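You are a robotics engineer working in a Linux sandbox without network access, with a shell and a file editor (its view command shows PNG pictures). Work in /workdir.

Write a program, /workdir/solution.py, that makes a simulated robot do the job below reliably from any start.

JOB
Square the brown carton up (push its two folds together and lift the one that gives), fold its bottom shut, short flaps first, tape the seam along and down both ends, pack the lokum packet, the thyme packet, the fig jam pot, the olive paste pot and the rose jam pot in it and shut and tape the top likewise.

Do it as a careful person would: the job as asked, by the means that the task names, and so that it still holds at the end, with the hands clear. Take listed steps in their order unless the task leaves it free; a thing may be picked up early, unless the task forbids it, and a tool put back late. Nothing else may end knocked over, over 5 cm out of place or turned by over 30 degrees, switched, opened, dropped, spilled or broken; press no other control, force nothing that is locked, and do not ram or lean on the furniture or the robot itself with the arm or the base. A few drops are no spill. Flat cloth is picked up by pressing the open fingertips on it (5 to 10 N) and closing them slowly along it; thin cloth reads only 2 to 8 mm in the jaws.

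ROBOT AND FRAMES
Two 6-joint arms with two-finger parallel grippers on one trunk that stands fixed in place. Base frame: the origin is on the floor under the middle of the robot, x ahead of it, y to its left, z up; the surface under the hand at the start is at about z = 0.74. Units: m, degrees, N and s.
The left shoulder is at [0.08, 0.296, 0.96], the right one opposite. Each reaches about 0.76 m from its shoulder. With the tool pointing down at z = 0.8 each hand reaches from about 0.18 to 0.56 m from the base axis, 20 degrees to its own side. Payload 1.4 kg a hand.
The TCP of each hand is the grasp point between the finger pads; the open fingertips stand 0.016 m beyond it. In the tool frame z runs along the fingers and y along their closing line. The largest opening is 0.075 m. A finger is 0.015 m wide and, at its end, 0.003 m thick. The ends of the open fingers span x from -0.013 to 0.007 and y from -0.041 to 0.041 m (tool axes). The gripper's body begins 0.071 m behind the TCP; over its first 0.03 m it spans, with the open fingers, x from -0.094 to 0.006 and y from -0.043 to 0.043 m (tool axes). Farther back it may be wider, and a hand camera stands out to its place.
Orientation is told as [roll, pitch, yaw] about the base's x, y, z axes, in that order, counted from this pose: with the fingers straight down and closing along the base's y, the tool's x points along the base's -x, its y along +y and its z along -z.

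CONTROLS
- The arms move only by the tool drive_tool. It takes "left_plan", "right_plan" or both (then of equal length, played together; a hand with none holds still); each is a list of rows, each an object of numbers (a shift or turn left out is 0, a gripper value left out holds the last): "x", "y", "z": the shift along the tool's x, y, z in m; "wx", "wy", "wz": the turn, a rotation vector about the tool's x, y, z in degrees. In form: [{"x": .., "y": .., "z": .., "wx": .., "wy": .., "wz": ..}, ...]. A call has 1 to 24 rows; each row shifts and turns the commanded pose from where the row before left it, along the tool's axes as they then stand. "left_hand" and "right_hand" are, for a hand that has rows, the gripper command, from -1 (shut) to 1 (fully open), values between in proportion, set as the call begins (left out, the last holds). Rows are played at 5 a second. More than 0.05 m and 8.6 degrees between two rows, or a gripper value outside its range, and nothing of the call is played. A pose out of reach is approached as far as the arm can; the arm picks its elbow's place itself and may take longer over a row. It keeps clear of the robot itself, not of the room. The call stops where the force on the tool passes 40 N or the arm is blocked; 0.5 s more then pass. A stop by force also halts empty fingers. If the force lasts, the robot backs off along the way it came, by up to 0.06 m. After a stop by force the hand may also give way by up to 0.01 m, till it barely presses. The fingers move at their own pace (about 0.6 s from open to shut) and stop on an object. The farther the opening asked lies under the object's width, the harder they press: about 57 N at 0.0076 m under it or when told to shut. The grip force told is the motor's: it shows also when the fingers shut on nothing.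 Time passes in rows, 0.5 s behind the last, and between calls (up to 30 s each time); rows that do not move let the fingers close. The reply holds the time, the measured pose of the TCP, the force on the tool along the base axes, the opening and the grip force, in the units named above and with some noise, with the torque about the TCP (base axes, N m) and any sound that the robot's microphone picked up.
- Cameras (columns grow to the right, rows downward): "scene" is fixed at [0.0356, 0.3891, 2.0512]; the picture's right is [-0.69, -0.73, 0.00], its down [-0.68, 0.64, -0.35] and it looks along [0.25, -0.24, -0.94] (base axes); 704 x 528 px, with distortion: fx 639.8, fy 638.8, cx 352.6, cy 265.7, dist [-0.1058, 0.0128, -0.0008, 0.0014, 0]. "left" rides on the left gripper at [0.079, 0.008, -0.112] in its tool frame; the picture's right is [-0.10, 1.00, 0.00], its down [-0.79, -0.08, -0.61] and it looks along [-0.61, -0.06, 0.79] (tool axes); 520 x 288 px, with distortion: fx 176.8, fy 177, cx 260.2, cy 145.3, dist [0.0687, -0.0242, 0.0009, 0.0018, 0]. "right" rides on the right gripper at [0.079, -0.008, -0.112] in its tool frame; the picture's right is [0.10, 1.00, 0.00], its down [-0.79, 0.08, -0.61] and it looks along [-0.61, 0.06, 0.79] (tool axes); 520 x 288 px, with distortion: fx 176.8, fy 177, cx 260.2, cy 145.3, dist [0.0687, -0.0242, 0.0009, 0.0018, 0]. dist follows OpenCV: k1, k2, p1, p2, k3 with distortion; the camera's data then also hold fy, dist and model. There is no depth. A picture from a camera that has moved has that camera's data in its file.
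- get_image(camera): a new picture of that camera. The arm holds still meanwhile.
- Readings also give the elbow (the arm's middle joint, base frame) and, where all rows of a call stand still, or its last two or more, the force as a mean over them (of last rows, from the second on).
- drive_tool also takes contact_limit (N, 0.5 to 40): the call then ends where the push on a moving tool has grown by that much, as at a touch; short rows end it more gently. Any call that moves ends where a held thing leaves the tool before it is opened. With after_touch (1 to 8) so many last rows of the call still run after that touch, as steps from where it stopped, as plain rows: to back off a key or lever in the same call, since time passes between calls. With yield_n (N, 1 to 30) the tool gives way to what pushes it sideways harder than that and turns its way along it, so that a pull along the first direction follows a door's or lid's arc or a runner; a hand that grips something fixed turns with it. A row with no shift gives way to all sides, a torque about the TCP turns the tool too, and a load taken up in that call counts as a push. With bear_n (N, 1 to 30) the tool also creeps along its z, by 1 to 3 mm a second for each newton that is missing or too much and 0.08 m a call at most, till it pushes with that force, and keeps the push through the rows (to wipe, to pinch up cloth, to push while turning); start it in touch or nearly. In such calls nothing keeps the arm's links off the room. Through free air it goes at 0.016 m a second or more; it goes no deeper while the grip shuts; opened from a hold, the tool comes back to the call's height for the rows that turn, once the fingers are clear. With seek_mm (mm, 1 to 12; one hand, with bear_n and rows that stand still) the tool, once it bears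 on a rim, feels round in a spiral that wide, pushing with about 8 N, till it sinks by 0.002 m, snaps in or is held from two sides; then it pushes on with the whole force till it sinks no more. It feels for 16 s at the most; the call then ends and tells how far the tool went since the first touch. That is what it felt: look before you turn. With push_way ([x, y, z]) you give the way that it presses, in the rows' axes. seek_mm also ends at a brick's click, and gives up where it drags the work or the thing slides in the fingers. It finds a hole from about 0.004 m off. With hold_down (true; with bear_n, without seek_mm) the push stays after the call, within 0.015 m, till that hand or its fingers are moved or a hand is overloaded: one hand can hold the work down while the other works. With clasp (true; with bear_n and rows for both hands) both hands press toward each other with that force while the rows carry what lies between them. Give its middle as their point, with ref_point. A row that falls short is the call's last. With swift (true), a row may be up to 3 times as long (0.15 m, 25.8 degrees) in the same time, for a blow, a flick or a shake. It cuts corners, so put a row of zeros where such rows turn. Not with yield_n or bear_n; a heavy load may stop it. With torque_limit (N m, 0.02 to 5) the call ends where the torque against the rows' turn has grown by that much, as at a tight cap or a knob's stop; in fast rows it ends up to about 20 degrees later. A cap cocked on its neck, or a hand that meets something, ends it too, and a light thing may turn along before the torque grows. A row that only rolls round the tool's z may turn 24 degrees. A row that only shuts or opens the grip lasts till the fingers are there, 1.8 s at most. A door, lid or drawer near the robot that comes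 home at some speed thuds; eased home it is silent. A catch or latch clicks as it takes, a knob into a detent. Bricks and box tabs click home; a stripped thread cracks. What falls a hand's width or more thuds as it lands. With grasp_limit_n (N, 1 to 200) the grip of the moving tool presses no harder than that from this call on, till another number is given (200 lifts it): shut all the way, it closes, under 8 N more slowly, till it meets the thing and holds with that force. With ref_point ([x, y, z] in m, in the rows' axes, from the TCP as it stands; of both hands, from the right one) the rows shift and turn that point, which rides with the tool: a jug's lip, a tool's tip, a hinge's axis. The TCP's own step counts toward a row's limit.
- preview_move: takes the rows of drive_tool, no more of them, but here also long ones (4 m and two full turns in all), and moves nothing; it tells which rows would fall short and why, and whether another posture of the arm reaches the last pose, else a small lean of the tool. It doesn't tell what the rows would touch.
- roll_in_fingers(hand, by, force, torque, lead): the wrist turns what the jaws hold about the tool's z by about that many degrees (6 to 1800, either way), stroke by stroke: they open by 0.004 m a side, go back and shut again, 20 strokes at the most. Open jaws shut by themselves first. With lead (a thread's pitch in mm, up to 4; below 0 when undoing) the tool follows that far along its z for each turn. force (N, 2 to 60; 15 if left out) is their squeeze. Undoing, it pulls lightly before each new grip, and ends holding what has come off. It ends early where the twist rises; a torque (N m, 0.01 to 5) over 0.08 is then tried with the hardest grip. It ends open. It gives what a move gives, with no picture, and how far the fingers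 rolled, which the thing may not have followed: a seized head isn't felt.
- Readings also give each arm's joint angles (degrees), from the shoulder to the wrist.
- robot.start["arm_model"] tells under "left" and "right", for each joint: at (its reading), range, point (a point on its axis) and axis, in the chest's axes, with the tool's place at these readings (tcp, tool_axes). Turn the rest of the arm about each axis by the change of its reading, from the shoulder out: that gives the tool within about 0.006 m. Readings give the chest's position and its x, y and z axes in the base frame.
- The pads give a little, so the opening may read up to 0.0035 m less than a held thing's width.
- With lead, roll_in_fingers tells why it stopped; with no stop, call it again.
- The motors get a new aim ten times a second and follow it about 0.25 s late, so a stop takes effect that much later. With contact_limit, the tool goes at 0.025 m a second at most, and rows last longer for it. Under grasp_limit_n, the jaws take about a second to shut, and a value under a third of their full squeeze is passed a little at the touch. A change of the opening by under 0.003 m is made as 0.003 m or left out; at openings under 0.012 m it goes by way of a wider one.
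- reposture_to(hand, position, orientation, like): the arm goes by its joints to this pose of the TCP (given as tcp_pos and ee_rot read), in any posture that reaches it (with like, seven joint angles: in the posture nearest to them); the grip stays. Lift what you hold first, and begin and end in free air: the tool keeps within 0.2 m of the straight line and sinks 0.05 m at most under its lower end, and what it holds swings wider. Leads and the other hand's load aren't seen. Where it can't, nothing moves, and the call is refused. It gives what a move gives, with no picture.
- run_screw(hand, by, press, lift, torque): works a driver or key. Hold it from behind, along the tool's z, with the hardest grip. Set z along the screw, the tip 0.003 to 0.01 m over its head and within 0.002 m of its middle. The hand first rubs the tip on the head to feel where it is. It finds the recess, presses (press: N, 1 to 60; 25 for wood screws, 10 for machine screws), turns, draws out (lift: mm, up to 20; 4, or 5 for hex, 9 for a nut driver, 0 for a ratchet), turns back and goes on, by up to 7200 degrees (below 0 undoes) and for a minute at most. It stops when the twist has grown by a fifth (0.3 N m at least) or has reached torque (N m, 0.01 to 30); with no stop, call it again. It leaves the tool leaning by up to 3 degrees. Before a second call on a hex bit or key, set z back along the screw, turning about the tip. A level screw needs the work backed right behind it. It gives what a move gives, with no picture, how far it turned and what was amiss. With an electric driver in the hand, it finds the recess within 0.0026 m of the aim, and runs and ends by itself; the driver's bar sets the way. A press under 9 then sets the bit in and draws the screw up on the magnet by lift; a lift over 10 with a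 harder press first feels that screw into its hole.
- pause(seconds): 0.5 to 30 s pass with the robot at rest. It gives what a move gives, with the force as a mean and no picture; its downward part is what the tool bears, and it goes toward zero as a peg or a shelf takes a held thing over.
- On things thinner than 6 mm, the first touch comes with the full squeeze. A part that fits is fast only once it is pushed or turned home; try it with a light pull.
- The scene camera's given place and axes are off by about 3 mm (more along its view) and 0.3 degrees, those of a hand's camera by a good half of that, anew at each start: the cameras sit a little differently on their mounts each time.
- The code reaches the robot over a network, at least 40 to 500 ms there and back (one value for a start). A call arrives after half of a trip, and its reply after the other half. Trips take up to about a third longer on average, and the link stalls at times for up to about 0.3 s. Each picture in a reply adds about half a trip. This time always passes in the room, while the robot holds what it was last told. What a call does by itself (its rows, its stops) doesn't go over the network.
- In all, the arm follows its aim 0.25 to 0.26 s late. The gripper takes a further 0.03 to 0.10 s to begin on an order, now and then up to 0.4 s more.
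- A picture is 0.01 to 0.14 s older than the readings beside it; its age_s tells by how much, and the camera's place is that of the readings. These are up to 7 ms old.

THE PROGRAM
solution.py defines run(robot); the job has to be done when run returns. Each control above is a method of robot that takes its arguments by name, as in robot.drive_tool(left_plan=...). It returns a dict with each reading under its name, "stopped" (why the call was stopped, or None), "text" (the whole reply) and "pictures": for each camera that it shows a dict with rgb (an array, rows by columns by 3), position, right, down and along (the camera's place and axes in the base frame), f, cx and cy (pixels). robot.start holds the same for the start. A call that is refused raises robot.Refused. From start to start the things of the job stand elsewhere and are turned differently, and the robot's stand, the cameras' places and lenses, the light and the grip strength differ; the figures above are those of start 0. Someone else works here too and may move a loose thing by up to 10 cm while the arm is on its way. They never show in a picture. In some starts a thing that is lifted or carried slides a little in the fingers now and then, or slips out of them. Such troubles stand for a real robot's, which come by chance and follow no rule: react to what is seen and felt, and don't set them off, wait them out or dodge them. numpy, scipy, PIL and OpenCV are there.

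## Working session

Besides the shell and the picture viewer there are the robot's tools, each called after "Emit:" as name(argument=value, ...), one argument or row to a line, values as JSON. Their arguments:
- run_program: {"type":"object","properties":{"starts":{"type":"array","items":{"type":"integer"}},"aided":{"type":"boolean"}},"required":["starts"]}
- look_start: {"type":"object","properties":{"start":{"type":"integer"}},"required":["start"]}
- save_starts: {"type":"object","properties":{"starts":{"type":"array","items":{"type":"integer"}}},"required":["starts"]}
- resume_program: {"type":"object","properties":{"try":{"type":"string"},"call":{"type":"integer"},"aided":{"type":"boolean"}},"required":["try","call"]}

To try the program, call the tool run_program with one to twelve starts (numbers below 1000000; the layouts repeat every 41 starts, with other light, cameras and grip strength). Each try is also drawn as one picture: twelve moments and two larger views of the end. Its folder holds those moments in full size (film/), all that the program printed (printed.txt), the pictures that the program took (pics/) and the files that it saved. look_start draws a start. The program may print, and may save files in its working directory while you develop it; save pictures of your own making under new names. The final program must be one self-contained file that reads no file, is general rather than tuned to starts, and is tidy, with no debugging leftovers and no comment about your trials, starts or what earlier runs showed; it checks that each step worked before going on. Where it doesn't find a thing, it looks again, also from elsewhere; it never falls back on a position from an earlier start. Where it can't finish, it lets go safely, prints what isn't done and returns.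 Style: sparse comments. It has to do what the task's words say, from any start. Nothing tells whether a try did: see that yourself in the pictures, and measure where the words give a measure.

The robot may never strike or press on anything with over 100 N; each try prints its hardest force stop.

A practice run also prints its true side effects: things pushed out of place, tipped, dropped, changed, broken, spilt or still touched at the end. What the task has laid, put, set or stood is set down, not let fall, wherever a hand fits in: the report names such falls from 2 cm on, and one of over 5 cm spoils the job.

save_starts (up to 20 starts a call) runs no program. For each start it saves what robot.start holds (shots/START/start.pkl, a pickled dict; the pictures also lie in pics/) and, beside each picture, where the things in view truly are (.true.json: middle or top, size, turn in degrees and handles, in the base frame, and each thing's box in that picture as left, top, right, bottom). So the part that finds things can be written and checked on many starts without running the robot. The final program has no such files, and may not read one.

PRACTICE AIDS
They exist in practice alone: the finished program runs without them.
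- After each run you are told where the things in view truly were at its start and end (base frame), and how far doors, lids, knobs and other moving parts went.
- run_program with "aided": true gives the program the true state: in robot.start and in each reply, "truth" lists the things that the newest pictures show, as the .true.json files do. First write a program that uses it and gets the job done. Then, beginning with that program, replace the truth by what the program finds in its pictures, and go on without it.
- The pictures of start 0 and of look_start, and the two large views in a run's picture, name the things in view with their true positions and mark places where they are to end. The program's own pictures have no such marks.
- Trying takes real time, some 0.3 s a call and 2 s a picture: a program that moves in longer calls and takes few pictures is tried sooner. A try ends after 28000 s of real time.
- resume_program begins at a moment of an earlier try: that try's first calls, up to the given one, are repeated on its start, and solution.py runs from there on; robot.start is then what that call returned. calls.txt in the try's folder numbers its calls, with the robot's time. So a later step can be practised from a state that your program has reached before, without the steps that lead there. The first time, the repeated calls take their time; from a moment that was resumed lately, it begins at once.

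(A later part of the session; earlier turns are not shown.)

```bash
cd /workdir && cat sight.py eyes.py room.py
```

```text
from plan import *

# ---------------------------------------------------------------- pictures

CORNERS = np.array([[a, b, c] for a in (-1, 1) for b in (-1, 1) for c in (-1, 1)], float)


def tones(rgb):
    """Brightness, redness and yellowness."""
    r, g, b = np.moveaxis(np.log(rgb + np.float32(3)), -1, 0)
    return np.stack([(r + g + b) / 3, r - b, g - (r + b) / 2], -1)


def over(x, level, soft):
    return np.clip(0.5 + (x - level) / (2 * soft), 0, 1)


def under(x, level, soft):
    return 1 - over(x, level, soft)


def card_colour(light, red, yellow):
    doubt = np.maximum(over(red, 0.4, 0.1), under(light, -1.1, 0.2))
    return 0.5 * doubt + (1 - doubt) * over(red, -0.2, 0.06) * over(yellow, 0.035, 0.025) * under(yellow, 0.22, 0.04)


# Each takes brightness, redness and yellowness, counted from those of the table.
COLOURS = {
    'card': card_colour,
    'wood': lambda light, red, yellow: over(red, -0.3, 0.06) * under(red, 0.22, 0.06) * under(abs(yellow), 0.04, 0.02),
    'pale': lambda light, red, yellow: over(light, 0.3, 0.15) * under(red, -0.2, 0.06) * under(abs(yellow - 0.04), 0.08, 0.03),
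    'white': lambda light, red, yellow: over(light, 0.66, 0.12) * under(red, -0.35, 0.05) * under(abs(yellow - 0.015), 0.04, 0.02),
    'purple': lambda light, red, yellow: under(yellow, -0.22, 0.12) * under(red, -0.25, 0.15),
    'yellow': lambda light, red, yellow: over(yellow - 0.3 * red, 0.15, 0.04) * over(red, 0.1, 0.2),
    'green': lambda light, red, yellow: over(yellow, 0.17, 0.08) * under(red - yellow, -0.5, 0.1),
    'amber': lambda light, red, yellow: over(yellow, 0.11, 0.04) * under(yellow - 0.3 * red, 0.15, 0.03) * over(red, 0.02, 0.1),
    'pink': lambda light, red, yellow: under(yellow, -0.12, 0.06) * over(red, -0.2, 0.1),
    'red': lambda light, red, yellow: under(yellow, -0.18, 0.1) * over(red, 0.1, 0.15),
    'orange': lambda light, red, yellow: over(red, 0.25, 0.1) * over(yellow, -0.12, 0.1),
}


def lookup(image, uv, outside=0):
    flat = np.float32(uv).reshape(-1, uv.shape[-2], 2)
    out = cv2.remap(image, flat, None, cv2.INTER_LINEAR, borderValue=[outside] * 4)
    return out.reshape(uv.shape[:-1] + image.shape[2:])


class View:
    """A picture with its camera's true pose; `free` is 0 where the robot hides the room."""

    def __init__(self, camera, picture, pose, balls, wood):
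        self.camera, self.pose, self.rgb, self.wood = camera, pose, picture['rgb'], wood
        self.f = V(picture['f'], picture.get('fy', picture['f']))
        self.centre = V(picture['cx'], picture['cy'])
        self.lens = np.array(picture.get('dist', np.zeros(5)), float)
        self.matrix = np.array([[self.f[0], 0, self.centre[0]], [0, self.f[1], self.centre[1]], [0, 0, 1]])
        self.tone = tones(cv2.GaussianBlur(self.rgb.astype(np.float32), (0, 0), 0.7))
        robot = np.zeros(self.rgb.shape[:2], np.uint8)
        for ball in balls:
            ray = ball[:3] - pose.p
            if np.linalg.norm(ray) > 1.5 * ball[3] + 0.012 and ray @ pose.R[:, 2] > 0.02:
                across = axes(ray, x=V(0.36, 0.48, 0.8))[:, :2] * (1.15 * ball[3] + 0.006 + 0.012 * np.linalg.norm(ray))
                rim = self.project(ball[:3] + np.array([across @ V(cosd(a), sind(a)) for a in range(0, 360, 30)]), True)
                cv2.fillConvexPoly(robot, np.int32(rim), 1)
        grey = ndi.binary_opening(cv2.GaussianBlur(self.tone[..., 1], (0, 0), 1) < 0.3) | (self.tone[..., 0] < 2.6)
        self.free = np.float32(~ndi.binary_dilation((robot > 0) & grey, iterations=3))
        self.free[[0, 1, -2, -1]] = self.free[:, [0, 1, -2, -1]] = 0
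        self.kept = {}

    def project(self, points, clamp=False):
        local = (points - self.pose.p) @ self.pose.R
        xy = local[..., :2] / np.maximum(local[..., 2:], 1e-3)
        r2 = (xy ** 2).sum(-1, keepdims=True)
        k1, k2, p1, p2, k3 = self.lens
        near = np.minimum(r2, 3.0)
        bent = xy * (1 + near * (k1 + near * (k2 + near * k3)))
        bent = bent + (r2 < 3) * (2 * xy * (xy @ V(p2, p1))[..., None] + near * V(p2, p1))
        uv = np.clip(bent * self.f + self.centre, -4000, 4000)
        return uv if clamp else np.where(local[..., 2:] > 0.02, uv, -99)

    def rays(self, uv):
        flat = cv2.undistortPointsIter(np.float64(uv).reshape(-1, 1, 2), self.matrix, self.lens, None, None, (3, 30, 1e-9))
        local = np.column_stack([flat.reshape(-1, 2), np.ones(len(flat))])
        return local / np.linalg.norm(local, axis=1, keepdims=True)

    def vote(self, kind):
        """From -1 to 1: whether each pixel has the colour of that kind of thing."""
        if kind not in self.kept:
            tone = self.tone - self.wood[self.camera]
            if kind in ('card', 'wood'):
                tone[..., 2] = cv2.GaussianBlur(tone[..., 2], (0, 0), 1.2)
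            self.kept[kind] = np.float32(COLOURS[kind](*np.moveaxis(tone, -1, 0)) * 2 - 1) * self.free
        return self.kept[kind]

    def slopes(self):
        if 'slopes' not in self.kept:
            grain = V(0.02, 0.025, 0.02) + V(0.3, 0.6, 0.6) * np.exp(-self.tone[..., :1])
            self.kept['slopes'] = [np.float32(cv2.Sobel(self.tone, -1, *d, scale=1 / 8) / grain) for d in ((1, 0), (0, 1))]
        return self.kept['slopes']

    def contrast(self, uv, normal, offsets):
        """How strong an edge of that normal is, at each offset from each place: 0 to 1."""
        along = normal[:, ::-1] * V(-1, 1)
        grid = (uv[:, None, None] + offsets[:, None, None] * normal[:, None, None]
                + np.linspace(-3.5, 3.5, 5)[:, None] * along[:, None, None]).reshape(len(uv), -1, 2)
        across, down = (lookup(s, grid).reshape(len(uv), -1, 5, 3).mean(2) for s in self.slopes())
        power = ((across * normal[:, :1, None] + down * normal[:, 1:, None]) ** 2).sum(-1)
        aside = ((across * along[:, :1, None] + down * along[:, 1:, None]) ** 2).sum(-1)
        free = lookup(self.free, uv[:, None] + offsets[:, None] * normal[:, None])
        return np.sqrt(power) * free * power / (power + 3 * aside + 1e-6)


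# ---------------------------------------------------------------- fitting models of boxes to edges

class Boxes:
    def __init__(self, boxes):
        boxes = list(boxes)
        self.p = np.array([pose.p for pose, _ in boxes])
        self.R = np.array([pose.R for pose, _ in boxes])
        self.half = np.array([half for _, half in boxes])

    def place(self, index, local):
        return self.p[index] + np.einsum('nij,nj->ni', self.R[index], local * self.half[index])

    def corners(self):
        return self.p[:, None] + np.einsum('bij,bcj->bci', self.R, CORNERS * self.half[:, None])

    def hide(self, eye, points):
        start = np.einsum('bi,bij->bj', eye - self.p, self.R)
        way = np.einsum('ni,bij->nbj', points - eye, self.R) + 1e-12
        reach = np.abs((self.half - 0.0003) / way)
        enter, leave = (-start / way - reach).max(2), (-start / way + reach).min(2)
        return ((enter < leave) & (enter < 0.998) & (leave > 0)).any(1)

    def outline(self, view, step=0.009):
        """Points on the boxes' contours that the view shows: box, place in it, and the edge's axis."""
        facing = np.einsum('bi,bij->bj', view.pose.p - self.p, self.R) / self.half
        found = []
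        for b, half in enumerate(self.half):
            for axis in np.flatnonzero(half > step / 2):
                i, j = (axis + 1) % 3, (axis + 2) % 3
                count = int(2 * half[axis] / step)
                for s, t in ((-1, -1), (-1, 1), (1, -1), (1, 1)):
                    if (s * facing[b, i] > 1) != (t * facing[b, j] > 1):
                        part = np.empty((count, 5))
                        part[:, [i, j, 3, 4]] = s, t, b, axis
                        part[:, axis] = (2 * np.arange(count) + 1) / count - 1
                        found.append(part)
        found = np.vstack(found)
        index, local, axis = found[:, 3].astype(int), found[:, :3], found[:, 4].astype(int)
        points = self.place(index, local)
        uv = view.project(points)
        along = view.project(points + 0.002 * self.R[index, :, axis]) - uv
        size = np.linalg.norm(along, axis=1)
        keep = (lookup(view.free, uv[None])[0] > 0.99) & (size > 0.2) & (size < 20)
        keep[keep] = ~self.hide(view.pose.p, points[keep])
        return index[keep], local[keep], uv[keep], along[keep, ::-1] * V(-1, 1) / size[keep, None]


def edge_terms(view, model, blur):
    """Contour points, how each one's shift shows in the picture, how far off an edge is seen, and the trust in that."""
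    index, local, uv, normal = model.outline(view)
    if len(uv) < 5:
        return None
    pixels = max(0.8, blur * view.f[0] / np.linalg.norm(model.p.mean(0) - view.pose.p))
    offsets = np.arange(-2.5 * pixels - 1.5, 2.5 * pixels + 1.6, 0.5)
    strength = view.contrast(uv, normal, offsets)
    before, here, after = strength[:, :-2], strength[:, 1:-1], strength[:, 2:]
    peak = (here > before) & (here >= after)
    place = offsets[1:-1] + 0.25 * (before - after) / np.minimum(before + after - 2 * here, -1e-6) * peak
    weight = peak * here ** 2.5 / (here ** 2 + 1) * np.exp(-0.5 * (place / pixels) ** 2)
    total = weight.sum(1)
    trust = total / (total + 0.3)
    scale = np.sqrt(trust) / (2 * pixels)
    points = model.place(index, local)
    slope = np.column_stack([((view.project(points + 1e-4 * e) - uv) * normal).sum(1) / 1e-4 for e in np.eye(3)])
    return index, local, slope * scale[:, None], (weight * place).sum(1) / (total + 1e-9) * scale, trust


def fit_edges(views, build, x, spread, blurs=(0.005, 0.004, 0.003, 0.002, 0.0015, 0.001, 0.001)):
    """Refines the parameters x of the boxes build(x). Also gives the share of their edges that was found."""
    prior, x = np.array(x, float), np.array(x, float)
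    for blur in blurs:
        model = Boxes(build(x))
        nudged = [Boxes(build(x + 0.01 * step)) for step in np.diag(spread)]
        H, pull, trusts = np.eye(len(x)), (prior - x) / spread, []
        for index, local, slope, offset, trust in filter(None, (edge_terms(view, model, blur) for view in views)):
            points = model.place(index, local)
            J = 100 * np.column_stack([((other.place(index, local) - points) * slope).sum(1) for other in nudged])
            H, pull, trusts = H + J.T @ J, pull + J.T @ offset, trusts + list(trust)
        x += spread * np.linalg.solve(H, pull) * (1.4 if blur > 0.001 else 1)
    return x, np.mean(trusts or [0])


# ---------------------------------------------------------------- fitting coloured shapes

def ring(centre, radius, *heights):
    a = np.arange(0, 360, 20)
    return np.vstack([np.column_stack([radius * cosd(a), radius * sind(a), 0 * a + z]) for z in heights]) + centre


def overlap(views, parts):
    """The votes inside the parts' outlines, and the pixels seen there. A part is a colour and its convex lumps."""
    votes = seen = 0
    for view in views:
        for kind, lumps in parts:
            hulls = [uv for uv in map(view.project, lumps) if (uv != -99).all()]
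            if not hulls:
                continue
            low = np.int32(np.maximum(np.vstack(hulls).min(0), 0))
            high = np.int32(np.minimum(np.vstack(hulls).max(0) + 2, view.free.shape[::-1]))
            if (high > low).all():
                mask = np.zeros((high - low)[::-1], np.uint8)
                for uv in hulls:
                    cv2.fillConvexPoly(mask, cv2.convexHull(np.int32(16 * (uv - low))), 1, shift=4)
                window = np.s_[low[1]:high[1], low[0]:high[0]]
                votes += cv2.sumElems(view.vote(kind)[window] * mask)[0]
                seen += cv2.sumElems(view.free[window] * mask)[0]
    return votes, seen


def climb(score, x, step, halvings=4):
    x, step = np.array(x, float), np.array(step, float)
    best = score(x)
    for _ in range(halvings + 1):
        for _ in range(15):
            before = best
            for move in np.vstack([np.diag(step), -np.diag(step)]):
                while (new := score(x + move)) > best:
                    x, best = x + move, new
            if best == before:
                break
        step = step / 2
    return x, best


CELL = 0.004
GRID = np.stack(np.meshgrid(np.arange(0.05, 1.05, CELL), np.arange(-0.95, 0.85, CELL), [0.0], indexing='ij'), -1)[:, :, 0]


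def chart(views, kind, height):
    """The votes for a colour over the table, as seen at that height."""
    points = GRID + (TABLE + height) * Z
    votes, weights = 0, 1e-4
    for view in views:
        uv, way = view.project(points), view.pose.p - points
        far = np.linalg.norm(way, axis=-1)
        weight = (np.maximum(way[..., 2], 0) / far) ** 2 * np.minimum(view.f[0] / far / 500, 1) ** 2
        votes, weights = votes + weight * lookup(view.vote(kind), uv), weights + weight * lookup(view.free, uv)
    return np.float32(votes / (weights + 0.01))


def search(layers, yaws, allowed=1):
    """Where flat patterns fit their charts best. A layer is a chart and a function from x, y to weights."""
    x, y = np.meshgrid(*[np.arange(-62, 63) * CELL] * 2, indexing='ij')
    best = (-np.inf,)
    for yaw in yaws:
        total = 0
        for votes, pattern in layers:
            kernel = np.float32(pattern(x * cosd(yaw) + y * sind(yaw), y * cosd(yaw) - x * sind(yaw)))
            total = total + cv2.filter2D(votes, -1, kernel / np.abs(kernel).sum(), borderType=cv2.BORDER_CONSTANT)
        total = np.where(allowed, total / len(layers), -2)
        cell = np.unravel_index(total.argmax(), total.shape)
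        best = max(best, (total[cell], *GRID[cell][:2], yaw))
    return V(*best[1:]), best[0]


def patch(x, y, half_x, half_y, rim=0.0):
    """1 inside a rectangle, and as much in all below 0 on a rim round it."""
    inside = (abs(x) < half_x) & (abs(y) < half_y)
    around = (abs(x) < half_x + rim) & (abs(y) < half_y + rim) & ~inside
    return inside / inside.sum() - around / max(around.sum(), 1)


def spot(x, y, radius, rim):
    inside, around = np.hypot(x, y) < radius, abs(np.hypot(x, y) - radius - rim / 2) < rim / 2
    return inside / inside.sum() - around / around.sum()
from sight import *

# ---------------------------------------------------------------- the cameras, and finding the arms' errors

SCENE_SPREAD = V(0.3, 0.3, 0.3, 0.003, 0.003, 0.004)


def given_pose(picture):
    R = np.column_stack([picture['right'], picture['down'], picture['along']])
    return Pose(picture['position'], Rotation.from_matrix(R).as_matrix())


class Eyes:
    def __init__(self, rig):
        self.rig = rig
        pictures = rig.robot.start['pictures']
        self.mounts = {hand: arm.said.inv() @ given_pose(pictures[hand]) for hand, arm in rig.arms.items()}
        self.scene, self.scene_errors = given_pose(pictures['scene']), np.zeros(6)
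        self.wood = {camera: V(4.1, 0.55, -0.02) for camera in pictures}

    def mount(self, hand):
        errors = self.rig.arms[hand].errors
        return self.mounts[hand] @ Pose(errors[14:], turn(errors[11:14]))

    def place(self, camera, joints):
        if camera == 'scene':
            return self.scene @ Pose(self.scene_errors[3:], turn(self.scene_errors[:3]))
        arm = self.rig.arms[camera]
        return arm.forward(joints + arm.errors[:6]) @ self.mount(camera)

    def view(self, camera, picture=None):
        picture = picture or self.rig.robot.get_image(camera=camera)['pictures'][camera]
        arms = self.rig.arms
        joints = None if camera == 'scene' else arms[camera].joints - arms[camera].errors[:6]
        balls = np.vstack([arm_balls(arm, arm.joints, hand_balls(arm.width)) for arm in arms.values()])
        view = View(camera, picture, self.place(camera, joints), balls, self.wood)
        view.joints = joints
        return view

    def learn_wood(self, views):
        points = GRID[70:150:2, 100:350:2] + TABLE * Z
        for camera in self.wood:
            tone = np.vstack([lookup(view.tone, view.project(points)).reshape(-1, 3) for view in views if view.camera == camera])
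            tone = tone[(abs(tone[:, 1] - 0.55) < 0.17) & (abs(tone[:, 2] + 0.02) < 0.06) & (tone[:, 0] > 3.3)]
            for width in (0.04, 0.03):
                if len(tone) > 50:
                    self.wood[camera] = np.median(tone[abs(tone[:, 2] - self.wood[camera][2]) < width], axis=0)
        for view in views:
            view.kept.clear()

    def set_errors(self, x, views):
        self.rig.left.calibrate(x[:17])
        self.rig.right.calibrate(x[17:34])
        self.scene_errors = x[34:40]
        for view in views:
            view.pose = self.place(view.camera, view.joints)

    def calibrate(self, views, matches, widths, flat=None):
        """Makes the views agree on the room's features and, if given, on the flat carton's edges."""
        spread = np.r_[ARM_SPREAD, ARM_SPREAD, SCENE_SPREAD, 0.02, 0.02, 5]
        x = np.r_[self.rig.left.errors, self.rig.right.errors, self.scene_errors, np.zeros(3)]
        first, second, rays_a, rays_b = matches
        for width in widths:
            poses, moves = [view.pose for view in views], np.zeros((len(views), 6, len(x)))
            for k, step in enumerate(np.diag(spread)[:40]):
                self.set_errors(x + 0.01 * step, views)
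                for n, (view, pose) in enumerate(zip(views, poses)):
                    spin = view.pose.R @ pose.R.T
                    moves[n, :, k] = 100 * np.r_[spin[2, 1], spin[0, 2], spin[1, 0], view.pose.p - pose.p]
            self.set_errors(x, views)
            R, p = np.array([pose.R for pose in poses]), np.array([pose.p for pose in poses])
            a, b = np.einsum('nij,nj->ni', R[first], rays_a), np.einsum('nij,nj->ni', R[second], rays_b)
            t = p[second] - p[first]
            ta, tb, ab = np.cross(t, a), np.cross(t, b), np.cross(a, b)
            size = np.sqrt((ta ** 2 + tb ** 2).sum(1, keepdims=True)) + 1e-9
            miss = (ab * t).sum(1, keepdims=True) / size
            shift = ab - miss / size * (np.cross(a, ta) + np.cross(b, tb))
            on_a = np.hstack([np.cross(a, -tb - miss / size * np.cross(ta, t)), -shift]) / size
            on_b = np.hstack([np.cross(b, ta - miss / size * np.cross(tb, t)), shift]) / size
            weight = (np.linalg.norm(t, axis=1, keepdims=True) > 0.03) / (1 + (miss / width) ** 2) / max(0.008, width)
            J = [weight * (np.einsum('ni,nik->nk', on_a, moves[first]) + np.einsum('ni,nik->nk', on_b, moves[second]))]
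            want = [-(weight * miss)[:, 0]]
            if flat is not None:
                model = Boxes(flat_carton(flat + x[40:]).plates())
                for n, view in enumerate(views):
                    if terms := edge_terms(view, model, width / 3):
                        points, slope = model.place(*terms[:2]), terms[2]
                        rows = -np.hstack([np.cross(points - view.pose.p, slope), slope]) @ moves[n]
                        spin = np.radians(np.cross(points - model.p.mean(0), slope)[:, 2])
                        rows[:, 40:] = np.column_stack([slope[:, :2], spin]) * spread[40:]
                        J, want = J + [rows], want + [terms[3]]
            J, want = np.vstack(J), np.concatenate(want)
            x = x + spread * np.linalg.solve(J.T @ J + np.eye(len(x)), J.T @ want - x / spread)
            self.set_errors(x, views)
        return np.mean(np.abs(miss) < 0.006)


def match_features(views):
    sift = cv2.SIFT_create(contrastThreshold=0.015, enable_precise_upscale=True)
    found, matches = [], []
    for view in views:
        keys, marks = sift.detectAndCompute(cv2.cvtColor(view.rgb, cv2.COLOR_RGB2GRAY), np.uint8(view.free))
        found.append((view.rays([key.pt for key in keys]), np.sqrt(marks / marks.sum(1, keepdims=True))) if len(keys) > 9 else None)
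    for i, j in zip(*np.triu_indices(len(views), 1)):
        if found[i] and found[j]:
            likeness = found[i][1] @ found[j][1].T
            best, top = likeness.argmax(1), np.partition(likeness, -2, axis=1)[:, -2:]
            sure = np.flatnonzero((likeness.argmax(0)[best] == np.arange(len(best))) & (1 - top[:, 1] < 0.55 * (1 - top[:, 0])))
            if len(sure) >= 6:
                matches += [(i, j, found[i][0][k], found[j][0][best[k]]) for k in sure]
    return [np.array(column) for column in zip(*matches)]


def flat_carton(x):
    return Carton('lying', [*x, 2, 0, 0, 0, 0])


def find_flat(views):
    """x, y and yaw of the flat carton, or None."""
    x, score = search([(chart(views, 'card', 0.008), lambda u, v: patch(u, v, 0.12, 0.17, 0.02))], range(0, 180, 5))
    if score < 0.3:
        return None
    x = climb(lambda x: overlap(views, [('card', [on_table(*x) @ (CORNERS * V(0.12, 0.17, 0.004) + 0.004 * Z)])])[0], x, (0.004, 0.004, 2), 2)[0]

    def slots(x):
        lines = on_table(*x) @ np.array([[[s * u, v + 0.03, 0.01] for s in (-1, 1) for u in np.linspace(0.06, 0.11, 8)]
                                        for v in np.linspace(-0.012, 0.012, 17)])
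        depth = [np.nanmean(np.where(lookup(view.free, uv) > 0.99, lookup(view.tone, uv)[..., 0], np.nan), axis=1)
                 for view in views for uv in [view.project(lines)] if (lookup(view.free, uv) > 0.99).mean(1).min() > 0.3]
        return sum(np.median(light) - light.min() for light in depth)

    x = max(x, x - V(0, 0, 180), key=slots)
    return fit_edges(views, lambda x: flat_carton(x).plates(), x, V(0.01, 0.01, 3))[0]
from eyes import *

# ---------------------------------------------------------------- the things on the table

TRAY = V(0.135, 0.075, 0.008)
# Colour, half sizes, and whether it is round.
GOODS = {
    'lokum packet': ('purple', V(0.04, 0.023, 0.015), False),
    'thyme packet': ('yellow', V(0.035, 0.022, 0.017), False),
    'fig jam pot': ('amber', V(0.023, 0.023, 0.0215), True),
    'olive paste pot': ('green', V(0.023, 0.023, 0.0215), True),
    'rose jam pot': ('white', V(0.023, 0.023, 0.0215), True),
}
# Half the length, half the width, and the height.
BULK = {'tray': V(0.135, 0.075, 0.012), 'tape gun': V(0.154, 0.065, 0.058),
        **{name: half * V(0.88, 0.88, 2) + 0.004 * Z if is_round else half * V(1, 1, 2) + 0.004 * Z for name, (_, half, is_round) in GOODS.items()}}


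def find_front(views):
    """The table's front edge."""
    votes = chart(views, 'wood', 0)[:, abs(GRID[0, :, 1] + 0.3) < 0.35]
    return GRID[np.cumsum(np.percentile(votes, 70, axis=1))[:80].argmin(), 0, 0]


def leaflet_face(x):
    return [(on_table(*x) @ Pose(R=ry(-61)) @ Pose((0.152, 0, 0)), V(0.152, 0.212, 0.001))]


def leaflet_boxes(x):
    return [(leaflet_face(x)[0][0], V(0.156, 0.216, 0.005)), (on_table(*x) @ Pose((0.13, 0, 0)), V(0.08, 0.216, 0.09))]


def find_leaflet(views, front):
    def foot(u, v):
        return patch(u - 0.012, v, 0.012, 0.21) - 0.5 * patch(u + 0.012, v, 0.012, 0.21) - 0.5 * patch(u - 0.004, abs(v) - 0.23, 0.008, 0.016)

    x, score = search([(chart(views, 'pale', 0), foot)], range(-36, 37, 4), abs(GRID[..., 0] - front - 0.42) < 0.2)
    x = climb(lambda x: overlap(views, [('pale', Boxes(leaflet_face(x)).corners())])[0], x, (0.004, 0.008, 2), 1)[0]
    return fit_edges(views, leaflet_face, x, V(0.01, 0.02, 3))[0] if score > 0.3 else None


def gun_parts(pose):
    return [('red', [pose @ (CORNERS * V(0.064, 0.011, 0.015) + V(-0.086, -0.023, 0))]),
            ('orange', [pose @ ring(V(0.037, 0.003, 0), 0.053, -0.024, 0.024)]),
            ('red', [pose @ ring(V(0.037, 0.003, 0), 0.036, 0.025)])]


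def lying_gun(x):
    return on_table(*x) + 0.029 * Z


def find_gun(views, allowed):
    red, orange = chart(views, 'red', 0.045), chart(views, 'orange', 0.045)
    x, score = search([(red, lambda u, v: patch(u + 0.086, v + 0.023, 0.06, 0.011, 0.012)),
                       (orange, lambda u, v: spot(u - 0.037, v - 0.003, 0.053, 0.016))], range(-180, 180, 6), allowed)
    if score < 0.25:
        return None
    return climb(lambda x: overlap(views, gun_parts(lying_gun(x)))[0], x, (0.004, 0.004, 2))[0]


def good_part(name, pose):
    colour, half, is_round = GOODS[name]
    return [(colour, [pose @ (ring(V(0, 0, 0), half[0], half[2] - 0.01, half[2]) if is_round else CORNERS * half)])]


def standing_good(name, x, foot=0.004):
    return on_table(*x) + (foot + GOODS[name][1][2]) * Z


def find_good(views, name, allowed):
    colour, half, is_round = GOODS[name]
    votes = chart(views, colour, 0.002 + 2 * half[2])
    if is_round:
        x, score = search([(votes, lambda u, v: spot(u, v, half[0], 0.012))], [0], allowed)
    else:
        x, score = search([(ndi.grey_closing(votes, 7), lambda u, v: patch(u, v, *half[:2], 0.016))], range(0, 180, 10), allowed)
    if score < 0.2:
        return None
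    return climb(lambda x: overlap(views, good_part(name, standing_good(name, x)))[0], x, (0.003, 0.003, 4 * (not is_round)), 3)[0]


def near(point, radius):
    return np.linalg.norm(GRID[..., :2] - point[:2], axis=-1) < radius


def find_tray(views, allowed):
    x, score = search([(-chart(views, 'wood', 0.01), lambda u, v: patch(u, v, *TRAY[:2], 0.02))], range(0, 180, 4), allowed)
    return x if score > 0.4 else None


def find_thing(views, name, allowed):
    return find_good(views, name, allowed) if name in GOODS else (find_tray if name == 'tray' else find_gun)(views, allowed)


def fit_carton(views, carton, loose=()):
    spread = V(0.008, 0.008, 4, 3, *[1e-3 if carton.stance == 'lying' else 6] * 4)
    return Carton(carton.stance, fit_edges(views, lambda x: Carton(carton.stance, x).plates(), carton.state, spread)[0])
```

```bash
cd /workdir && cat plan.py devjob.py harness.py dry.py lq.sh ed.py pn.py; nproc; free -g; ls runs
```

```text
from carton import *

# ---------------------------------------------------------------- keeping clear

TRUNK = [(Pose((0.04, 0, 0.875)), V(0.112, 0.42, 0.011)), (Pose((-0.04, 0, 1.2)), V(0.04, 0.04, 0.35))]
TOP = (Pose((0.7, 0, TABLE - 0.5)), V(0.56, 1, 0.5))
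FINGER = np.array([[-0.003, 0.002, 0.009, 0.008], [-0.008, 0.004, -0.008, 0.014], [-0.014, 0.007, -0.028, 0.02],
                   [-0.008, 0.014, -0.058, 0.018], [-0.04, 0.013, -0.052, 0.02], [-0.072, 0.013, -0.064, 0.02]])
PALM = np.array([[-0.015, 0.025, -0.085, 0.022], [-0.015, -0.025, -0.085, 0.022], [-0.072, 0.025, -0.085, 0.022],
                 [-0.072, -0.025, -0.085, 0.022], [-0.044, 0, -0.115, 0.036], [-0.044, 0, -0.1664, 0.04],
                 [0.085, 0, -0.118, 0.022], [0.035, 0, -0.115, 0.018]])
LINKS = np.array([[1 - t, t, 0, 0] for t in (0.33, 0.67, 1)] + [[0, 1 - t, t, 0] for t in (0.2, 0.4, 0.6, 0.8, 1)]
                 + [[0, 0, 0.5, 0.5]])
FINGERTIPS = [0, 1, 6, 7]


def hand_balls(width):
    finger = FINGER + V(0, width / 2, 0, 0)
    return np.vstack([finger, finger * V(1, -1, 1, 1), PALM])


def placed(pose, balls):
    return np.column_stack([pose @ balls[:, :3], balls[:, 3]])


def arm_balls(arm, q, balls):
    pose, points, spins = chain(arm.hand, q)
    links = np.column_stack([LINKS @ points[1:5], np.full(len(LINKS), 0.043)])
    motor = np.append(points[4] + 0.055 * SIDE[arm.hand] * spins[4], 0.036)
    return placed(arm.base, np.vstack([placed(pose, balls), links, motor]))


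def box_balls(pose, half, size=0.035):
    counts = np.ceil(half / size).astype(int)
    grid = np.meshgrid(*[((np.arange(n) + 0.5) / n * 2 - 1) * h for n, h in zip(counts, half)])
    centres = pose @ np.column_stack([part.ravel() for part in grid])
    return np.column_stack([centres, np.full(len(centres), 0.85 * np.linalg.norm(half / counts))])


class Space:
    def __init__(self, boxes, balls=None):
        self.p = np.array([pose.p for pose, _ in boxes])
        self.R = np.array([pose.R for pose, _ in boxes])
        self.half = np.array([half for _, half in boxes])
        self.balls = balls

    def clearance(self, balls):
        """For each ball, its distance to the nearest thing."""
        over = np.abs(np.einsum('nbi,bij->nbj', balls[:, None, :3] - self.p, self.R)) - self.half
        gap = (np.linalg.norm(np.maximum(over, 0), axis=2) + np.minimum(over.max(2), 0)).min(1)
        if self.balls is not None:
            apart = np.linalg.norm(balls[:, None, :3] - self.balls[:, :3], axis=2) - self.balls[:, 3]
            gap = np.minimum(gap, apart.min(1))
        return gap - balls[:, 3]


def find_way(arm, start, goal, space, balls, margin=0.02):
    """Joint angles to pass through between two postures."""
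    weight = V(1, 1, 0.8, 0.5, 0.5, 0.3)
    ends = [space.clearance(arm_balls(arm, q, balls)) for q in (start, goal)]

    def span(a, b):
        return np.linalg.norm((a - b) * weight)

    def clear(q):
        need = margin
        for end, gap in zip((start, goal), ends):
            need = np.minimum(need, gap - 0.003 + 0.001 * span(q, end))
        return (space.clearance(arm_balls(arm, q, balls)) >= need).all()

    def free(a, b):
        steps = np.linspace(a, b, int(span(a, b) / 2.5) + 2)
        return all(clear(q) for q in np.vstack([steps[2::4], steps[::4], steps[1::2]]))

    if free(start, goal):
        return [goal]
    rng = np.random.default_rng(0)
    low, high = LOW + 6 + V(0, 0, 34, 0, 0, 0), HIGH - 6
    trees = [[[start]], [[goal]]]
    for attempt in range(1500):
        mine, other = trees[attempt % 2], trees[1 - attempt % 2]
        aim = np.clip(start + rng.random() * (goal - start) + rng.normal(0, 10 + attempt / 30, 6) / weight, low, high)
        base = min(mine, key=lambda way: span(way[-1], aim))
        q = base[-1] + (aim - base[-1]) * min(1, 25 / span(base[-1], aim))
        if not clear(q) or not free(base[-1], q):
            continue
        mine.append(base + [q])
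        meet = min(other, key=lambda way: span(way[-1], q))
        if free(q, meet[-1]):
            way = mine[-1] + meet[::-1]
            way = way[::-1] if attempt % 2 else way
            short = []
            while len(way) > 1:
                way = way[next(k for k in range(len(way) - 1, 0, -1) if k == 1 or free(way[0], way[k])):]
                short.append(way[0])
            return short
    raise Trouble(f'the {arm.hand} arm finds no free way')
from harness import *
import carton_old as O, inspect
def who(): return '/'.join(f.function for f in inspect.stack(0)[::-1] if f.filename.endswith(('steps.py','table.py')) and f.function[0]!='<')
def true_carton(job,pred,fresh=None):
    T={k[13:]:t for k,t in job.robot.truth.items() if k.startswith('brown carton') and (fresh is None or t['n']>=fresh)}
    c=job.old; pts={}
    for k,t in T.items():
        w=k.split()
        if not w: pts['front']=t['centre']
        elif w[-1]=='wall': pts[w[0]]=t['centre']; c.angle=180-t['now'] if w[0]=='back' else t['now']
        elif w[-1]=='flap': pts[w[0],w[1]]=t['centre']; c.flaps[w[0],w[1]]=t['now']
    if len(pts)<3: return None
    P=O.Carton(Pose(),c.angle,c.flaps).plates(); A=np.array([P[k][0].p for k in pts]); B=np.array(list(pts.values()))
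    R=Rotation.align_vectors(B-B.mean(0),A-A.mean(0))[0].as_matrix(); c.pose=Pose(B.mean(0)-R@A.mean(0),R); s=R[2,1]
    job.tilt=np.degrees(np.arccos(abs(s if abs(s)>.7 else R[2,2]))); job.lift=c.pose.p[2]
    if abs(s)<.7: return Carton('lying',[*c.pose.p[:2],pred.place[2]+wrap(heading(R[:,1])-pred.place[2]),c.angle,0,0,0,0])
    end='top' if s>0 else 'bottom'
    new=Carton('sealed' if s>0 else 'open',[*c.pose.p[:2],pred.place[2]+wrap(heading(R[:,0])+90-pred.place[2],180),180-c.angle if s>0 else c.angle,0,0,0,0])
    P=c.plates(); return new.but(**{w:c.flaps[min(O.WALLS,key=lambda o:np.linalg.norm((P[o][0].p-new.hinge(w).p)[:2])),end] for w in WALLS})
def cs(c): return '-' if c is None else f"{c.stance[0]}{xyw(c.place)} {c.angle:.0f}"+('' if c.stance=='lying' else ' '+','.join(f'{a:.0f}' for a in c.flaps.values()))
def true_place(job,name):
    t=job.robot.truth.get({'tray':'cream gift tray','tape gun':'red tape gun'}.get(name,name))
    return t and 'centre' in t and (V(*t['centre'][:2],t['yaw']),t['n'])
_choose=Worker.choose
def choose(s,hand,options,aims,width=0,space=None,**k):
    r=_choose(s,hand,options,aims,width,space,**k)
    if r is None and inspect.stack(0)[1].function=='approach':
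        space=space or s.space(skip=['carton']); o=max(options,key=lambda o:s.margin(hand,aims(o),width,space)); out=[]
        for a in aims(o):
            c=space.clearance(s.balls(hand,pose_of(a),width)); c[FINGERTIPS]=9; out.append((round(s.arms[hand].room(pose_of(a))),mm(c.min()),int(c.argmin())))
        w=min(aims(o),key=lambda a:s.arms[hand].room(pose_of(a))); msg=f'choose {o} {out} {s.arms[hand].solve(pose_of(w)).round()}'; log(msg)
        if isinstance(s,Dry): print('  ',msg)
    return r
def cmd_gap(s):
    B={h:arm_balls(Arm(h),solve(h,a.sent)[0],hand_balls(a.width)) for h,a in s.arms.items()}
    return mm(Space([(Pose((9,9,9)),V(0,0,0))],B['left']).clearance(B['right']).min())
Worker.choose=choose
class Dev(Job):
    crutch=True
    def __init__(s,robot):
        super().__init__(robot); s.old=O.Carton(Pose())
    def see(s,*cameras,loose=()):
        pred=s.carton; n0=s.robot.n+1; views=s.views(*cameras); true=true_carton(s,pred,n0)
        s.carton=fit_carton(views,pred,loose); SEES.append(dict(ns=[v.n for v in views],pred=(pred.stance,pred.state),true=true and (true.stance,true.state),loose=loose,who=who()))
        if true is None: return log('see',who().split('/')[-1],cs(s.carton),'no truth')
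        d=s.carton.state-true.state; bad=np.hypot(*d[:2])>.012 or (abs(d[2:])>V(4,7,10,14,10,14)).any() or true.stance!=pred.stance
        log('see',who().split('/')[-1],cs(true),'err',mm(d[:2]),d[2:4].round(),'BAD '+cs(s.carton) if bad else '',f'tilt {s.tilt:.0f}' if s.tilt>3 else '')
        if bad and s.crutch:
            s.carton=true
    def locate(s,name,hand,*a):
        super().locate(name,hand,*a); t=true_place(s,name)
        if t:
            d=s.places[name]-t[0]; d[2]=0 if 'pot' in name else wrap(d[2],360 if 'gun' in name else 180); bad=np.hypot(*d[:2])>.015 or abs(d[2])>8
            log('loc',name[:5],xyw(t[0]),'err',xyw(d),'BAD' if bad else '','' if t[1]>=s.robot.n-1 else 'old')
            if bad and s.crutch and t[1]>=s.robot.n-1: s.places[name]=t[0]
        else: log('loc',name[:5],xyw(s.places[name]))
    def follow(s,speed=.04,drag=0,**ways):
        if not (len(s.held['right']) and 'right' in ways): return super().follow(speed,drag,**ways)
        for a in ways['right']:
            super().follow(speed,drag,right=[a]); F=s.carton.frame.inv()
            log('roll',mm(F@a.pose@a.at)[1:],mm(F@s.right.pose@a.at),mm(F.R@s.bias['right'])[1:],(F.R@s.right.aim.force).round(1)[1:],s.rig.reply['text'].count('rip')-s.rig.reply['text'].count('grip'))
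    def note(s,*w):
        if w[0]=='sweep':
            F=s.carton.frame.inv()
            return log('swp',w[1],*[f"{h[0]}{mm(F.R@(s.arms[h].tip-a.pose@TIP))}{(F.R@s.arms[h].aim.force).round().astype(int).tolist()}".replace(' ','') for h,a in w[2].items()],'gap',cmd_gap(s))
        if w[0]=='tips':
            F=s.carton.frame.inv(); s.views('scene'); c=true_carton(s,s.carton,s.robot.n)
            return log('tips',w[1],*[f"{h[0]}{mm(F@a.pose@a.aim.at)}{(F.R@a.felt).round(1).tolist()}".replace(' ','') for h,a in s.arms.items()],cs(c)[:18],round(s.tilt),mm(s.lift-TABLE))
        w=[round(1000*float(x),1) if isinstance(x,float) else x for x in w]
        if w[0] in('put','left'):
            s.views('left'); t=s.robot.truth.get(w[1]); w+=[mm(s.carton.frame.inv()@t['centre']),t.get('tilt'),'tip',mm(s.carton.frame.inv()@s.left.pose@HOLD)] if t and 'centre' in t else []
        elif w[0].startswith('gun'):
            s.views('scene','right'); t=s.robot.truth.get('red tape gun'); F=s.carton.frame.inv(); G=s.right.pose@TAPING_GRIP.inv()
            w+=['roller',mm(F@G@ROLLER),'off',t and mm(F.R@(t['centre']-G.p)),cs(true_carton(s,s.carton,s.robot.n-1))]
        elif w[0] in('crease','hanging'):
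            s.views('scene'); w+=[cs(true_carton(s,s.carton,s.robot.n)),round(s.tilt)]
        log('note',*w)
class Dry(Job):
    def __init__(s,robot):
        super().__init__(robot)
        for a in s.arms.values(): a.calibrate(np.r_[0,.5,0,3,0,-1,np.zeros(2),.008,np.zeros(8)]); a.restart()
    def see(s,*a,**k): pass
    def locate(s,*a,**k): pass
    def pin(s): super().pin(); return True
STEPS=['look_round','clear_tray','square_up','fold_bottom_shorts','shut','tape','turn_over','pack','fold_top_shorts','shut','tape','put_back']
def play(robot,last=11,cls=Dev):
    resume,first=None,0
    if robot.start['time']>1:
        def gap(f):
            j=pickle.load(open(f,'rb'))[0]
            return max(abs(j.arms[h].q-np.delete(robot.start[h+'_joint angles'],2)).max() for h in SIDE)
        f=min(sorted(glob.glob('/workdir/runs/0[5-9]*/state_[0-9]*.pkl')+glob.glob('/workdir/runs/[1-9]*/state_[0-9]*.pkl'))[::-1][:150],key=gap); assert gap(f)<1.5,(f,gap(f))
        k=f.split('state_')[1][:-4]; resume,first=(f.split('/')[-2],k),int(k)+1
    job=begin(robot,cls,resume)
    def go():
        for k in range(first,last+1):
            getattr(job,STEPS[k])()
            if k==0:
                for sh,v in zip(SHOTS,VIEWS): sh['pose']=v.pose
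                log('front',mm(job.front),'rear',mm(job.rear),'flat',xyw(job.carton.place),cs(true_carton(job,job.carton)))
            if cls is Dev: checkpoint(job,k)
            finish()
    guarded(go)
import pickle, glob, time, traceback, re, os
from steps import *
np.set_printoptions(precision=3,suppress=True,linewidth=200)
class Tap:
    """counts calls, logs stops and sounds, keeps the truth"""
    def __init__(s,r): s.r=r; s.n=0; s.start=r.start; s.Refused=r.Refused; s.truth={}; s.t=0; s.note(r.start)
    def note(s,out):
        s.t=out.get('time',s.t)
        for t in out.get('truth',[]): s.truth[t['name']]=dict(t,n=s.n)
    def __getattr__(s,k):
        if k.startswith('__'): raise AttributeError(k)
        f=getattr(s.r,k)
        def g(**a):
            try: out=f(**a)
            except s.Refused as e: log('REFUSED',k,str(e)[:200]); raise
            s.n+=1; s.note(out)
            if out.get('stopped'): log('  STOP',out['stopped'][:130])
            ex=[l for l in out.get('text','').split('\n') if l and not l.startswith(('time','left_','right_','chest','left joints','right joints','truth','stopped','stops so','picture','scene','left:','right:'))]
            if ex and k!='get_image': log('  TXT',' | '.join(ex)[:200])
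            return out
        return g
TAP=[None]
def log(*a):
    with open('log.txt','a') as f: print(f'#{TAP[0].n}',*a,file=f)
def mm(v): return np.round(np.asarray(v)*1000).astype(int).tolist()
def xyw(x): return None if x is None else '(%.0f %.0f %.1f)'%tuple(np.asarray(x)*V(1000,1000,1))
SHOTS=[]; SEES=[]; VIEWS=[]
_view=Eyes.view
def view(self,camera,picture=None):
    v=_view(self,camera,picture); tap=TAP[0]
    if tap:
        if len(VIEWS)<40: VIEWS.append(v)
        v.n=tap.n; SHOTS.append(dict(n=tap.n,camera=camera,pose=v.pose,joints=v.joints,wood=dict(self.wood),f=v.f,centre=v.centre,lens=v.lens,
            balls=np.vstack([arm_balls(a,a.joints,hand_balls(a.width)) for a in self.rig.arms.values()]),truth={k:t for k,t in tap.truth.items() if t['n']==tap.n}))
    return v
Eyes.view=view
def load_views(run,ns=None):
    d=sorted(glob.glob(f'/workdir/runs/{run}*'))[-1]; out=[]
    S=pickle.load(open(d+'/shots.pkl','rb')); F=sorted(glob.glob(d+'/pics/*.png'),key=lambda f:int(os.path.basename(f).split('_')[0]))[-len(S):]
    for s,f in zip(S,F):
        assert s['camera'] in f,(s['n'],f)
        if ns is not None and s['n'] not in ns: continue
        rgb=cv2.imread(f)[...,::-1].copy()
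        v=View(s['camera'],dict(rgb=rgb,f=s['f'][0],fy=s['f'][1],cx=s['centre'][0],cy=s['centre'][1],dist=s['lens']),s['pose'],s['balls'],s['wood']); v.joints,v.n,v.truth=s['joints'],s['n'],s['truth']; out.append(v)
    return out
def checkpoint(job,name):
    tap=job.robot; job.robot=job.rig.robot=None; reply,job.rig.reply=job.rig.reply,None; lk,job.lookouts=job.lookouts,None
    pickle.dump((job,tap.n,tap.truth),open(f'state_{name}.pkl','wb')); job.robot=job.rig.robot=tap; job.rig.reply=reply; job.lookouts=lk
    log(f'== {name} t={tap.t:.0f} cpu={time.process_time():.0f} real={time.time()-T0:.0f}')
def restore(run,name):
    return pickle.load(open(sorted(glob.glob(f'/workdir/runs/{run}*'))[-1]+f'/state_{name}.pkl','rb'))
T0=time.time()
def begin(robot,cls,resume=None):
    tap=TAP[0]=Tap(robot)
    if not resume: return cls(tap)
    job,tap.n,tap.truth=restore(*resume); job.__class__=cls; job.robot=job.rig.robot=tap; job.rig.reply=robot.start
    job.lookouts={hand:lookouts(hand,job.eyes.mounts[hand]) for hand in SIDE}
    return job
def finish(): pickle.dump(SHOTS,open('shots.pkl','wb')); pickle.dump(SEES,open('sees.pkl','wb'))
def guarded(f):
    try: f()
    except Exception as e: log('EXC',traceback.format_exc()[-900:]); print('EXC',repr(e)[:100])
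    finish()
import sys,os; sys.path.insert(0,'/workdir'); sys.path.insert(0,'/workdir/t')
from devjob import *
import dev, lay
WIDTH=dict(bend_back_flap=.0025,stand_up=.0025,take_flap=.0025,slide_tray=.002,slide_gun=.022,take_gun=.022,pack_good=.044)
class Fake:
    class Refused(Exception): pass
    def __init__(s,st=34):
        s.start=dev.load(st); s.t=0; s.job=None; s.seen=set()
        s.cmd={h:Pose(s.start[h+'_tcp_pos'],Rotation.from_euler('xyz',s.start[h+'_ee_rot'],degrees=True).as_matrix()@DOWN) for h in SIDE}; s.w={h:.075 for h in SIDE}
    def rep(s):
        r={'stopped':None,'text':'','pictures':{},'time':s.t}
        for h in SIDE:
            q,m=solve(h,s.cmd[h]); a=s.job.arms[h]
            r[h+'_tcp_pos']=s.cmd[h].p; r[h+'_ee_rot']=Rotation.from_matrix(s.cmd[h].R@DOWN).as_euler('xyz',degrees=True)
            r[h+'_joint angles']=list(np.insert(q,2,0)); r[h+'_gripper_width']=s.w[h]; r[h+'_ft_force']=[0,0,0]
        return r
    def say(s,kind,*a):
        key=(kind,who())
        if key not in s.seen: s.seen.add(key); print('  ',kind,who(),*a)
    def drive_tool(s,**a):
        for h in SIDE:
            for r in a.get(h+'_plan',[]): s.cmd[h]=s.cmd[h]@Pose([r.get(k,0) for k in 'xyz'],turn([r.get('w'+k,0) for k in 'xyz']))
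            if h+'_hand' in a:
                s.w[h]=(a[h+'_hand']+1)*.0375
                if s.w[h]==0 and 'grasp_limit_n' in a: s.w[h]=next((WIDTH[k] for k in who().split('/')[::-1] if k in WIDTH),0)
        s.t+=.7+.2*len(a.get('left_plan') or a.get('right_plan'))
        return s.rep()
    def reposture_to(s,**a): return s.rep()
    def pause(s,seconds): s.t+=seconds; return s.rep()
_move=Rig.move
def move(g,left=None,right=None,**k):
    f=g.robot.r; job=f.job
    ways={h:(w if isinstance(w,list) else [w]) for h,w in (('left',left),('right',right)) if w is not None}
    for i in range(len(next(iter(ways.values())))):
        P={h:pose_of(ways[h][i]) if h in ways else g.arms[h].aim.pose for h in SIDE}; B={h:job.balls(h,P[h],k.get('grip',{}).get(h)) for h in SIDE}
        d=Space([(Pose((9,9,9)),V(0,0,0))],B['left']).clearance(B['right']).min()
        if d<.008: f.say('ARMS',mm(d))
        for h in ways:
            r=g.arms[h].room(P[h])
            if r<4: f.say('TIGHT'+h[0],round(r),g.arms[h].solve(P[h]).round())
            d=Space(TRUNK+job.things['leaflet']).clearance(B[h]).min()
            if d<.008: f.say('ROOM'+h[0],mm(d))
    out=_move(g,left,right,**k)
    for h in ways:
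        a=g.arms[h]; a.q=a.wanted.copy(); a.lag*=0
    return out
def setup(i):
    f=Fake(i); job=begin(f,Dry); f.job=job; l=lay.L[i]; F,goods=lay.layout(i); c=dev.truth(i).get('brown carton')
    job.front=job_front=float(np.clip(l['table'][0],.15,.32)) if l['table'][0]<.4 else l['leaflet'][0]-.42
    lf=l['leaflet'] if l['leaflet'][1]<0 else V(.68,-.17,0); gun=l['gun'] if l['gun'][1]<0 and abs(wrap(l['gun'][2]))<40 else V(job.front+.27,lf[1]-.35,10); gun[2]=wrap(gun[2])
    flat=V(*(V(*c['centre'])+rz(c['yaw'])@V(.07,0,0))[:2],wrap(c['yaw']+90)) if c else V(job.front+.2,lf[1]-.03,-100)
    job.things={'table':[TOP],'leaflet':leaflet_boxes(lf)}; job.rear=lf[0]+(lf[1]+.08)*np.tan(np.radians(lf[2]))
    job.carton=flat_carton(flat); job.places={'tape gun':gun,'tray':place_of(F),**{k:place_of(p) for k,p in goods.items()}}; job.homes={k:v.copy() for k,v in job.places.items()}
    job.ground=np.float32((GRID[...,0]>job.front)&(GRID[...,1]<max(lf[1]+.61,.3))&(GRID[...,1]>lf[1]-.62))*2-1
    job.plan_spots(); return job
if __name__=='__main__':
    Rig.move=move; os.makedirs('/tmp/dry',exist_ok=True); os.chdir('/tmp/dry'); open('log.txt','w')
    for i in sys.argv[2:]:
        job=setup(int(i)); print('layout',i,'front',mm(job.front),'rear',mm(job.rear))
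        for h in SIDE: job.park(h)
        for k in [int(c,16) for c in sys.argv[1]]:
            t=time.time(); before=job.places['tray']
            try: getattr(job,STEPS[k])()
            except Trouble as e: print('  TROUBLE',STEPS[k],e,[f.name for f in traceback.extract_tb(e.__traceback__)][1:]); break
            if k==1 and before is not job.places['tray']: print('   tray',xyw(before),xyw(job.places['tray']))
            if time.time()-t>12: print('   slow',STEPS[k],round(time.time()-t))
        print('   time',round(job.robot.t))
#!/bin/bash
# lq.sh run [tail]: only what went wrong, then the last lines
for d in runs/$1*; do echo "--- $d $(grep -E '==' $d/log.txt | awk '{printf "%s:%s ",$3,substr($1,2)}') $(grep -E '==' $d/log.txt | tail -1 | cut -d' ' -f4-)"
grep -E 'BAD|STOP|REFUSED|TXT|choose|RETRY' $d/log.txt | grep -v -E 'heard: (rip|snap)(, (rip|snap))*$' | sed 's/err \[/[/; s/  */ /g' | cut -c1-${W:-130} | head -${N:-12}
if grep -q -E 'EXC|GAVE' $d/log.txt; then echo ...; grep -v -e '^    ' -e Traceback -e '^$' -e ' roll ' -e 'harness.py' -e 'devjob.py' -e 'heard: rip$' $d/log.txt | tail -${2:-8} | sed 's/err \[/[/; s/  */ /g; s/ File "\/workdir\// /; s/", line / /' | cut -c1-${W:-130}; fi; done
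def sub(f,a,b,n=1):
    s=open(f).read(); assert s.count(a)>=1,(f,a); open(f,'w').write(s.replace(a,b) if n==0 else s.replace(a,b,n))
def between(f,a,b,new):
    s=open(f).read(); i=s.index(a); j=s.index(b,i+1) if b else len(s); open(f,'w').write(s[:i]+new+s[j:])
# pn.py run cols width n1 n2:crop ... : pictures by CALL number
import sys,glob,os,pickle,cv2,numpy as np
sys.path.insert(0,'/workdir'); import harness
from dev import save,sheet
d=sorted(glob.glob(f'/workdir/runs/{sys.argv[1]}*'))[-1]; S=pickle.load(open(d+'/shots.pkl','rb')); F=sorted(glob.glob(d+'/pics/*.png'),key=lambda f:int(os.path.basename(f).split('_')[0]))[-len(S):]
ims=[]
for a in sys.argv[4:]:
    n,_,c=a.partition(':')
    if n[0]=='f': f=sorted(glob.glob(f'{d}/film/{n[1:]}*.png'))[0]; cam='scene'
    else: k=min(range(len(S)),key=lambda k:abs(S[k]['n']-int(n))); f=F[k]; cam=S[k]['camera']; n=str(S[k]['n'])+cam[0]
    im=cv2.imread(f)[...,::-1]
    if cam!='scene': im=im[::-1,::-1]
    if c=='c': c='330,130,570,330' if cam=='scene' else '100,60,420,288'
    if c: x0,y0,x1,y1=map(int,c.split(',')); im=im[y0:y1,x0:x1]
    k=float(sys.argv[3])/im.shape[1]; im=cv2.resize(np.ascontiguousarray(im),None,fx=k,fy=k,interpolation=cv2.INTER_CUBIC if k>1 else cv2.INTER_AREA)
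    im=(255*(im/255.)**.75).astype(np.uint8); cv2.putText(im,n,(4,14),0,.5,(0,255,255),1); ims.append(im)
save('/workdir/v/a.png',sheet(ims,int(sys.argv[2])))
2
               total        used        free      shared  buff/cache   available
Mem:               3           0           3           0           0           3
Swap:              0           0           0
003_start10
004_start10
005_start34
006_start34
007_start34
008_start34
008_start4
009_start34
010_start34
011_start34
012_start34
013_start34
014_start34
015_start34
016_start34
017_start34
018_start34
019_start34
020_start34
021_start34
022_start34
023_start34
024_start34
025_start34
026_start34
027_start34
028_start34
029_start34
030_start34
031_start34
032_start34
033_start34
034_start34
035_start34
036_start34
037_start34
038_start34
039_start34
040_start34
041_start34
042_start34
043_start34
044_start34
045_start34
046_start34
047_start34
048_start34
049_start34
050_start34
051_start34
052_start34
053_start34
054_start116
054_start34
054_start75
055_start12
055_start14
055_start16
055_start19
055_start2
055_start20
055_start23
055_start32
055_start4
055_start8
056_start34
057_start10
057_start13
057_start34
058_start1
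058_start34
058_start7
059_start13
059_start34
059_start7
060_start34
061_start34
062_start34
063_start34
064_start34
065_start34
066_start34
067_start34
068_start34
069_start34
070_start34
071_start13
071_start22
071_start4
071_start7
```

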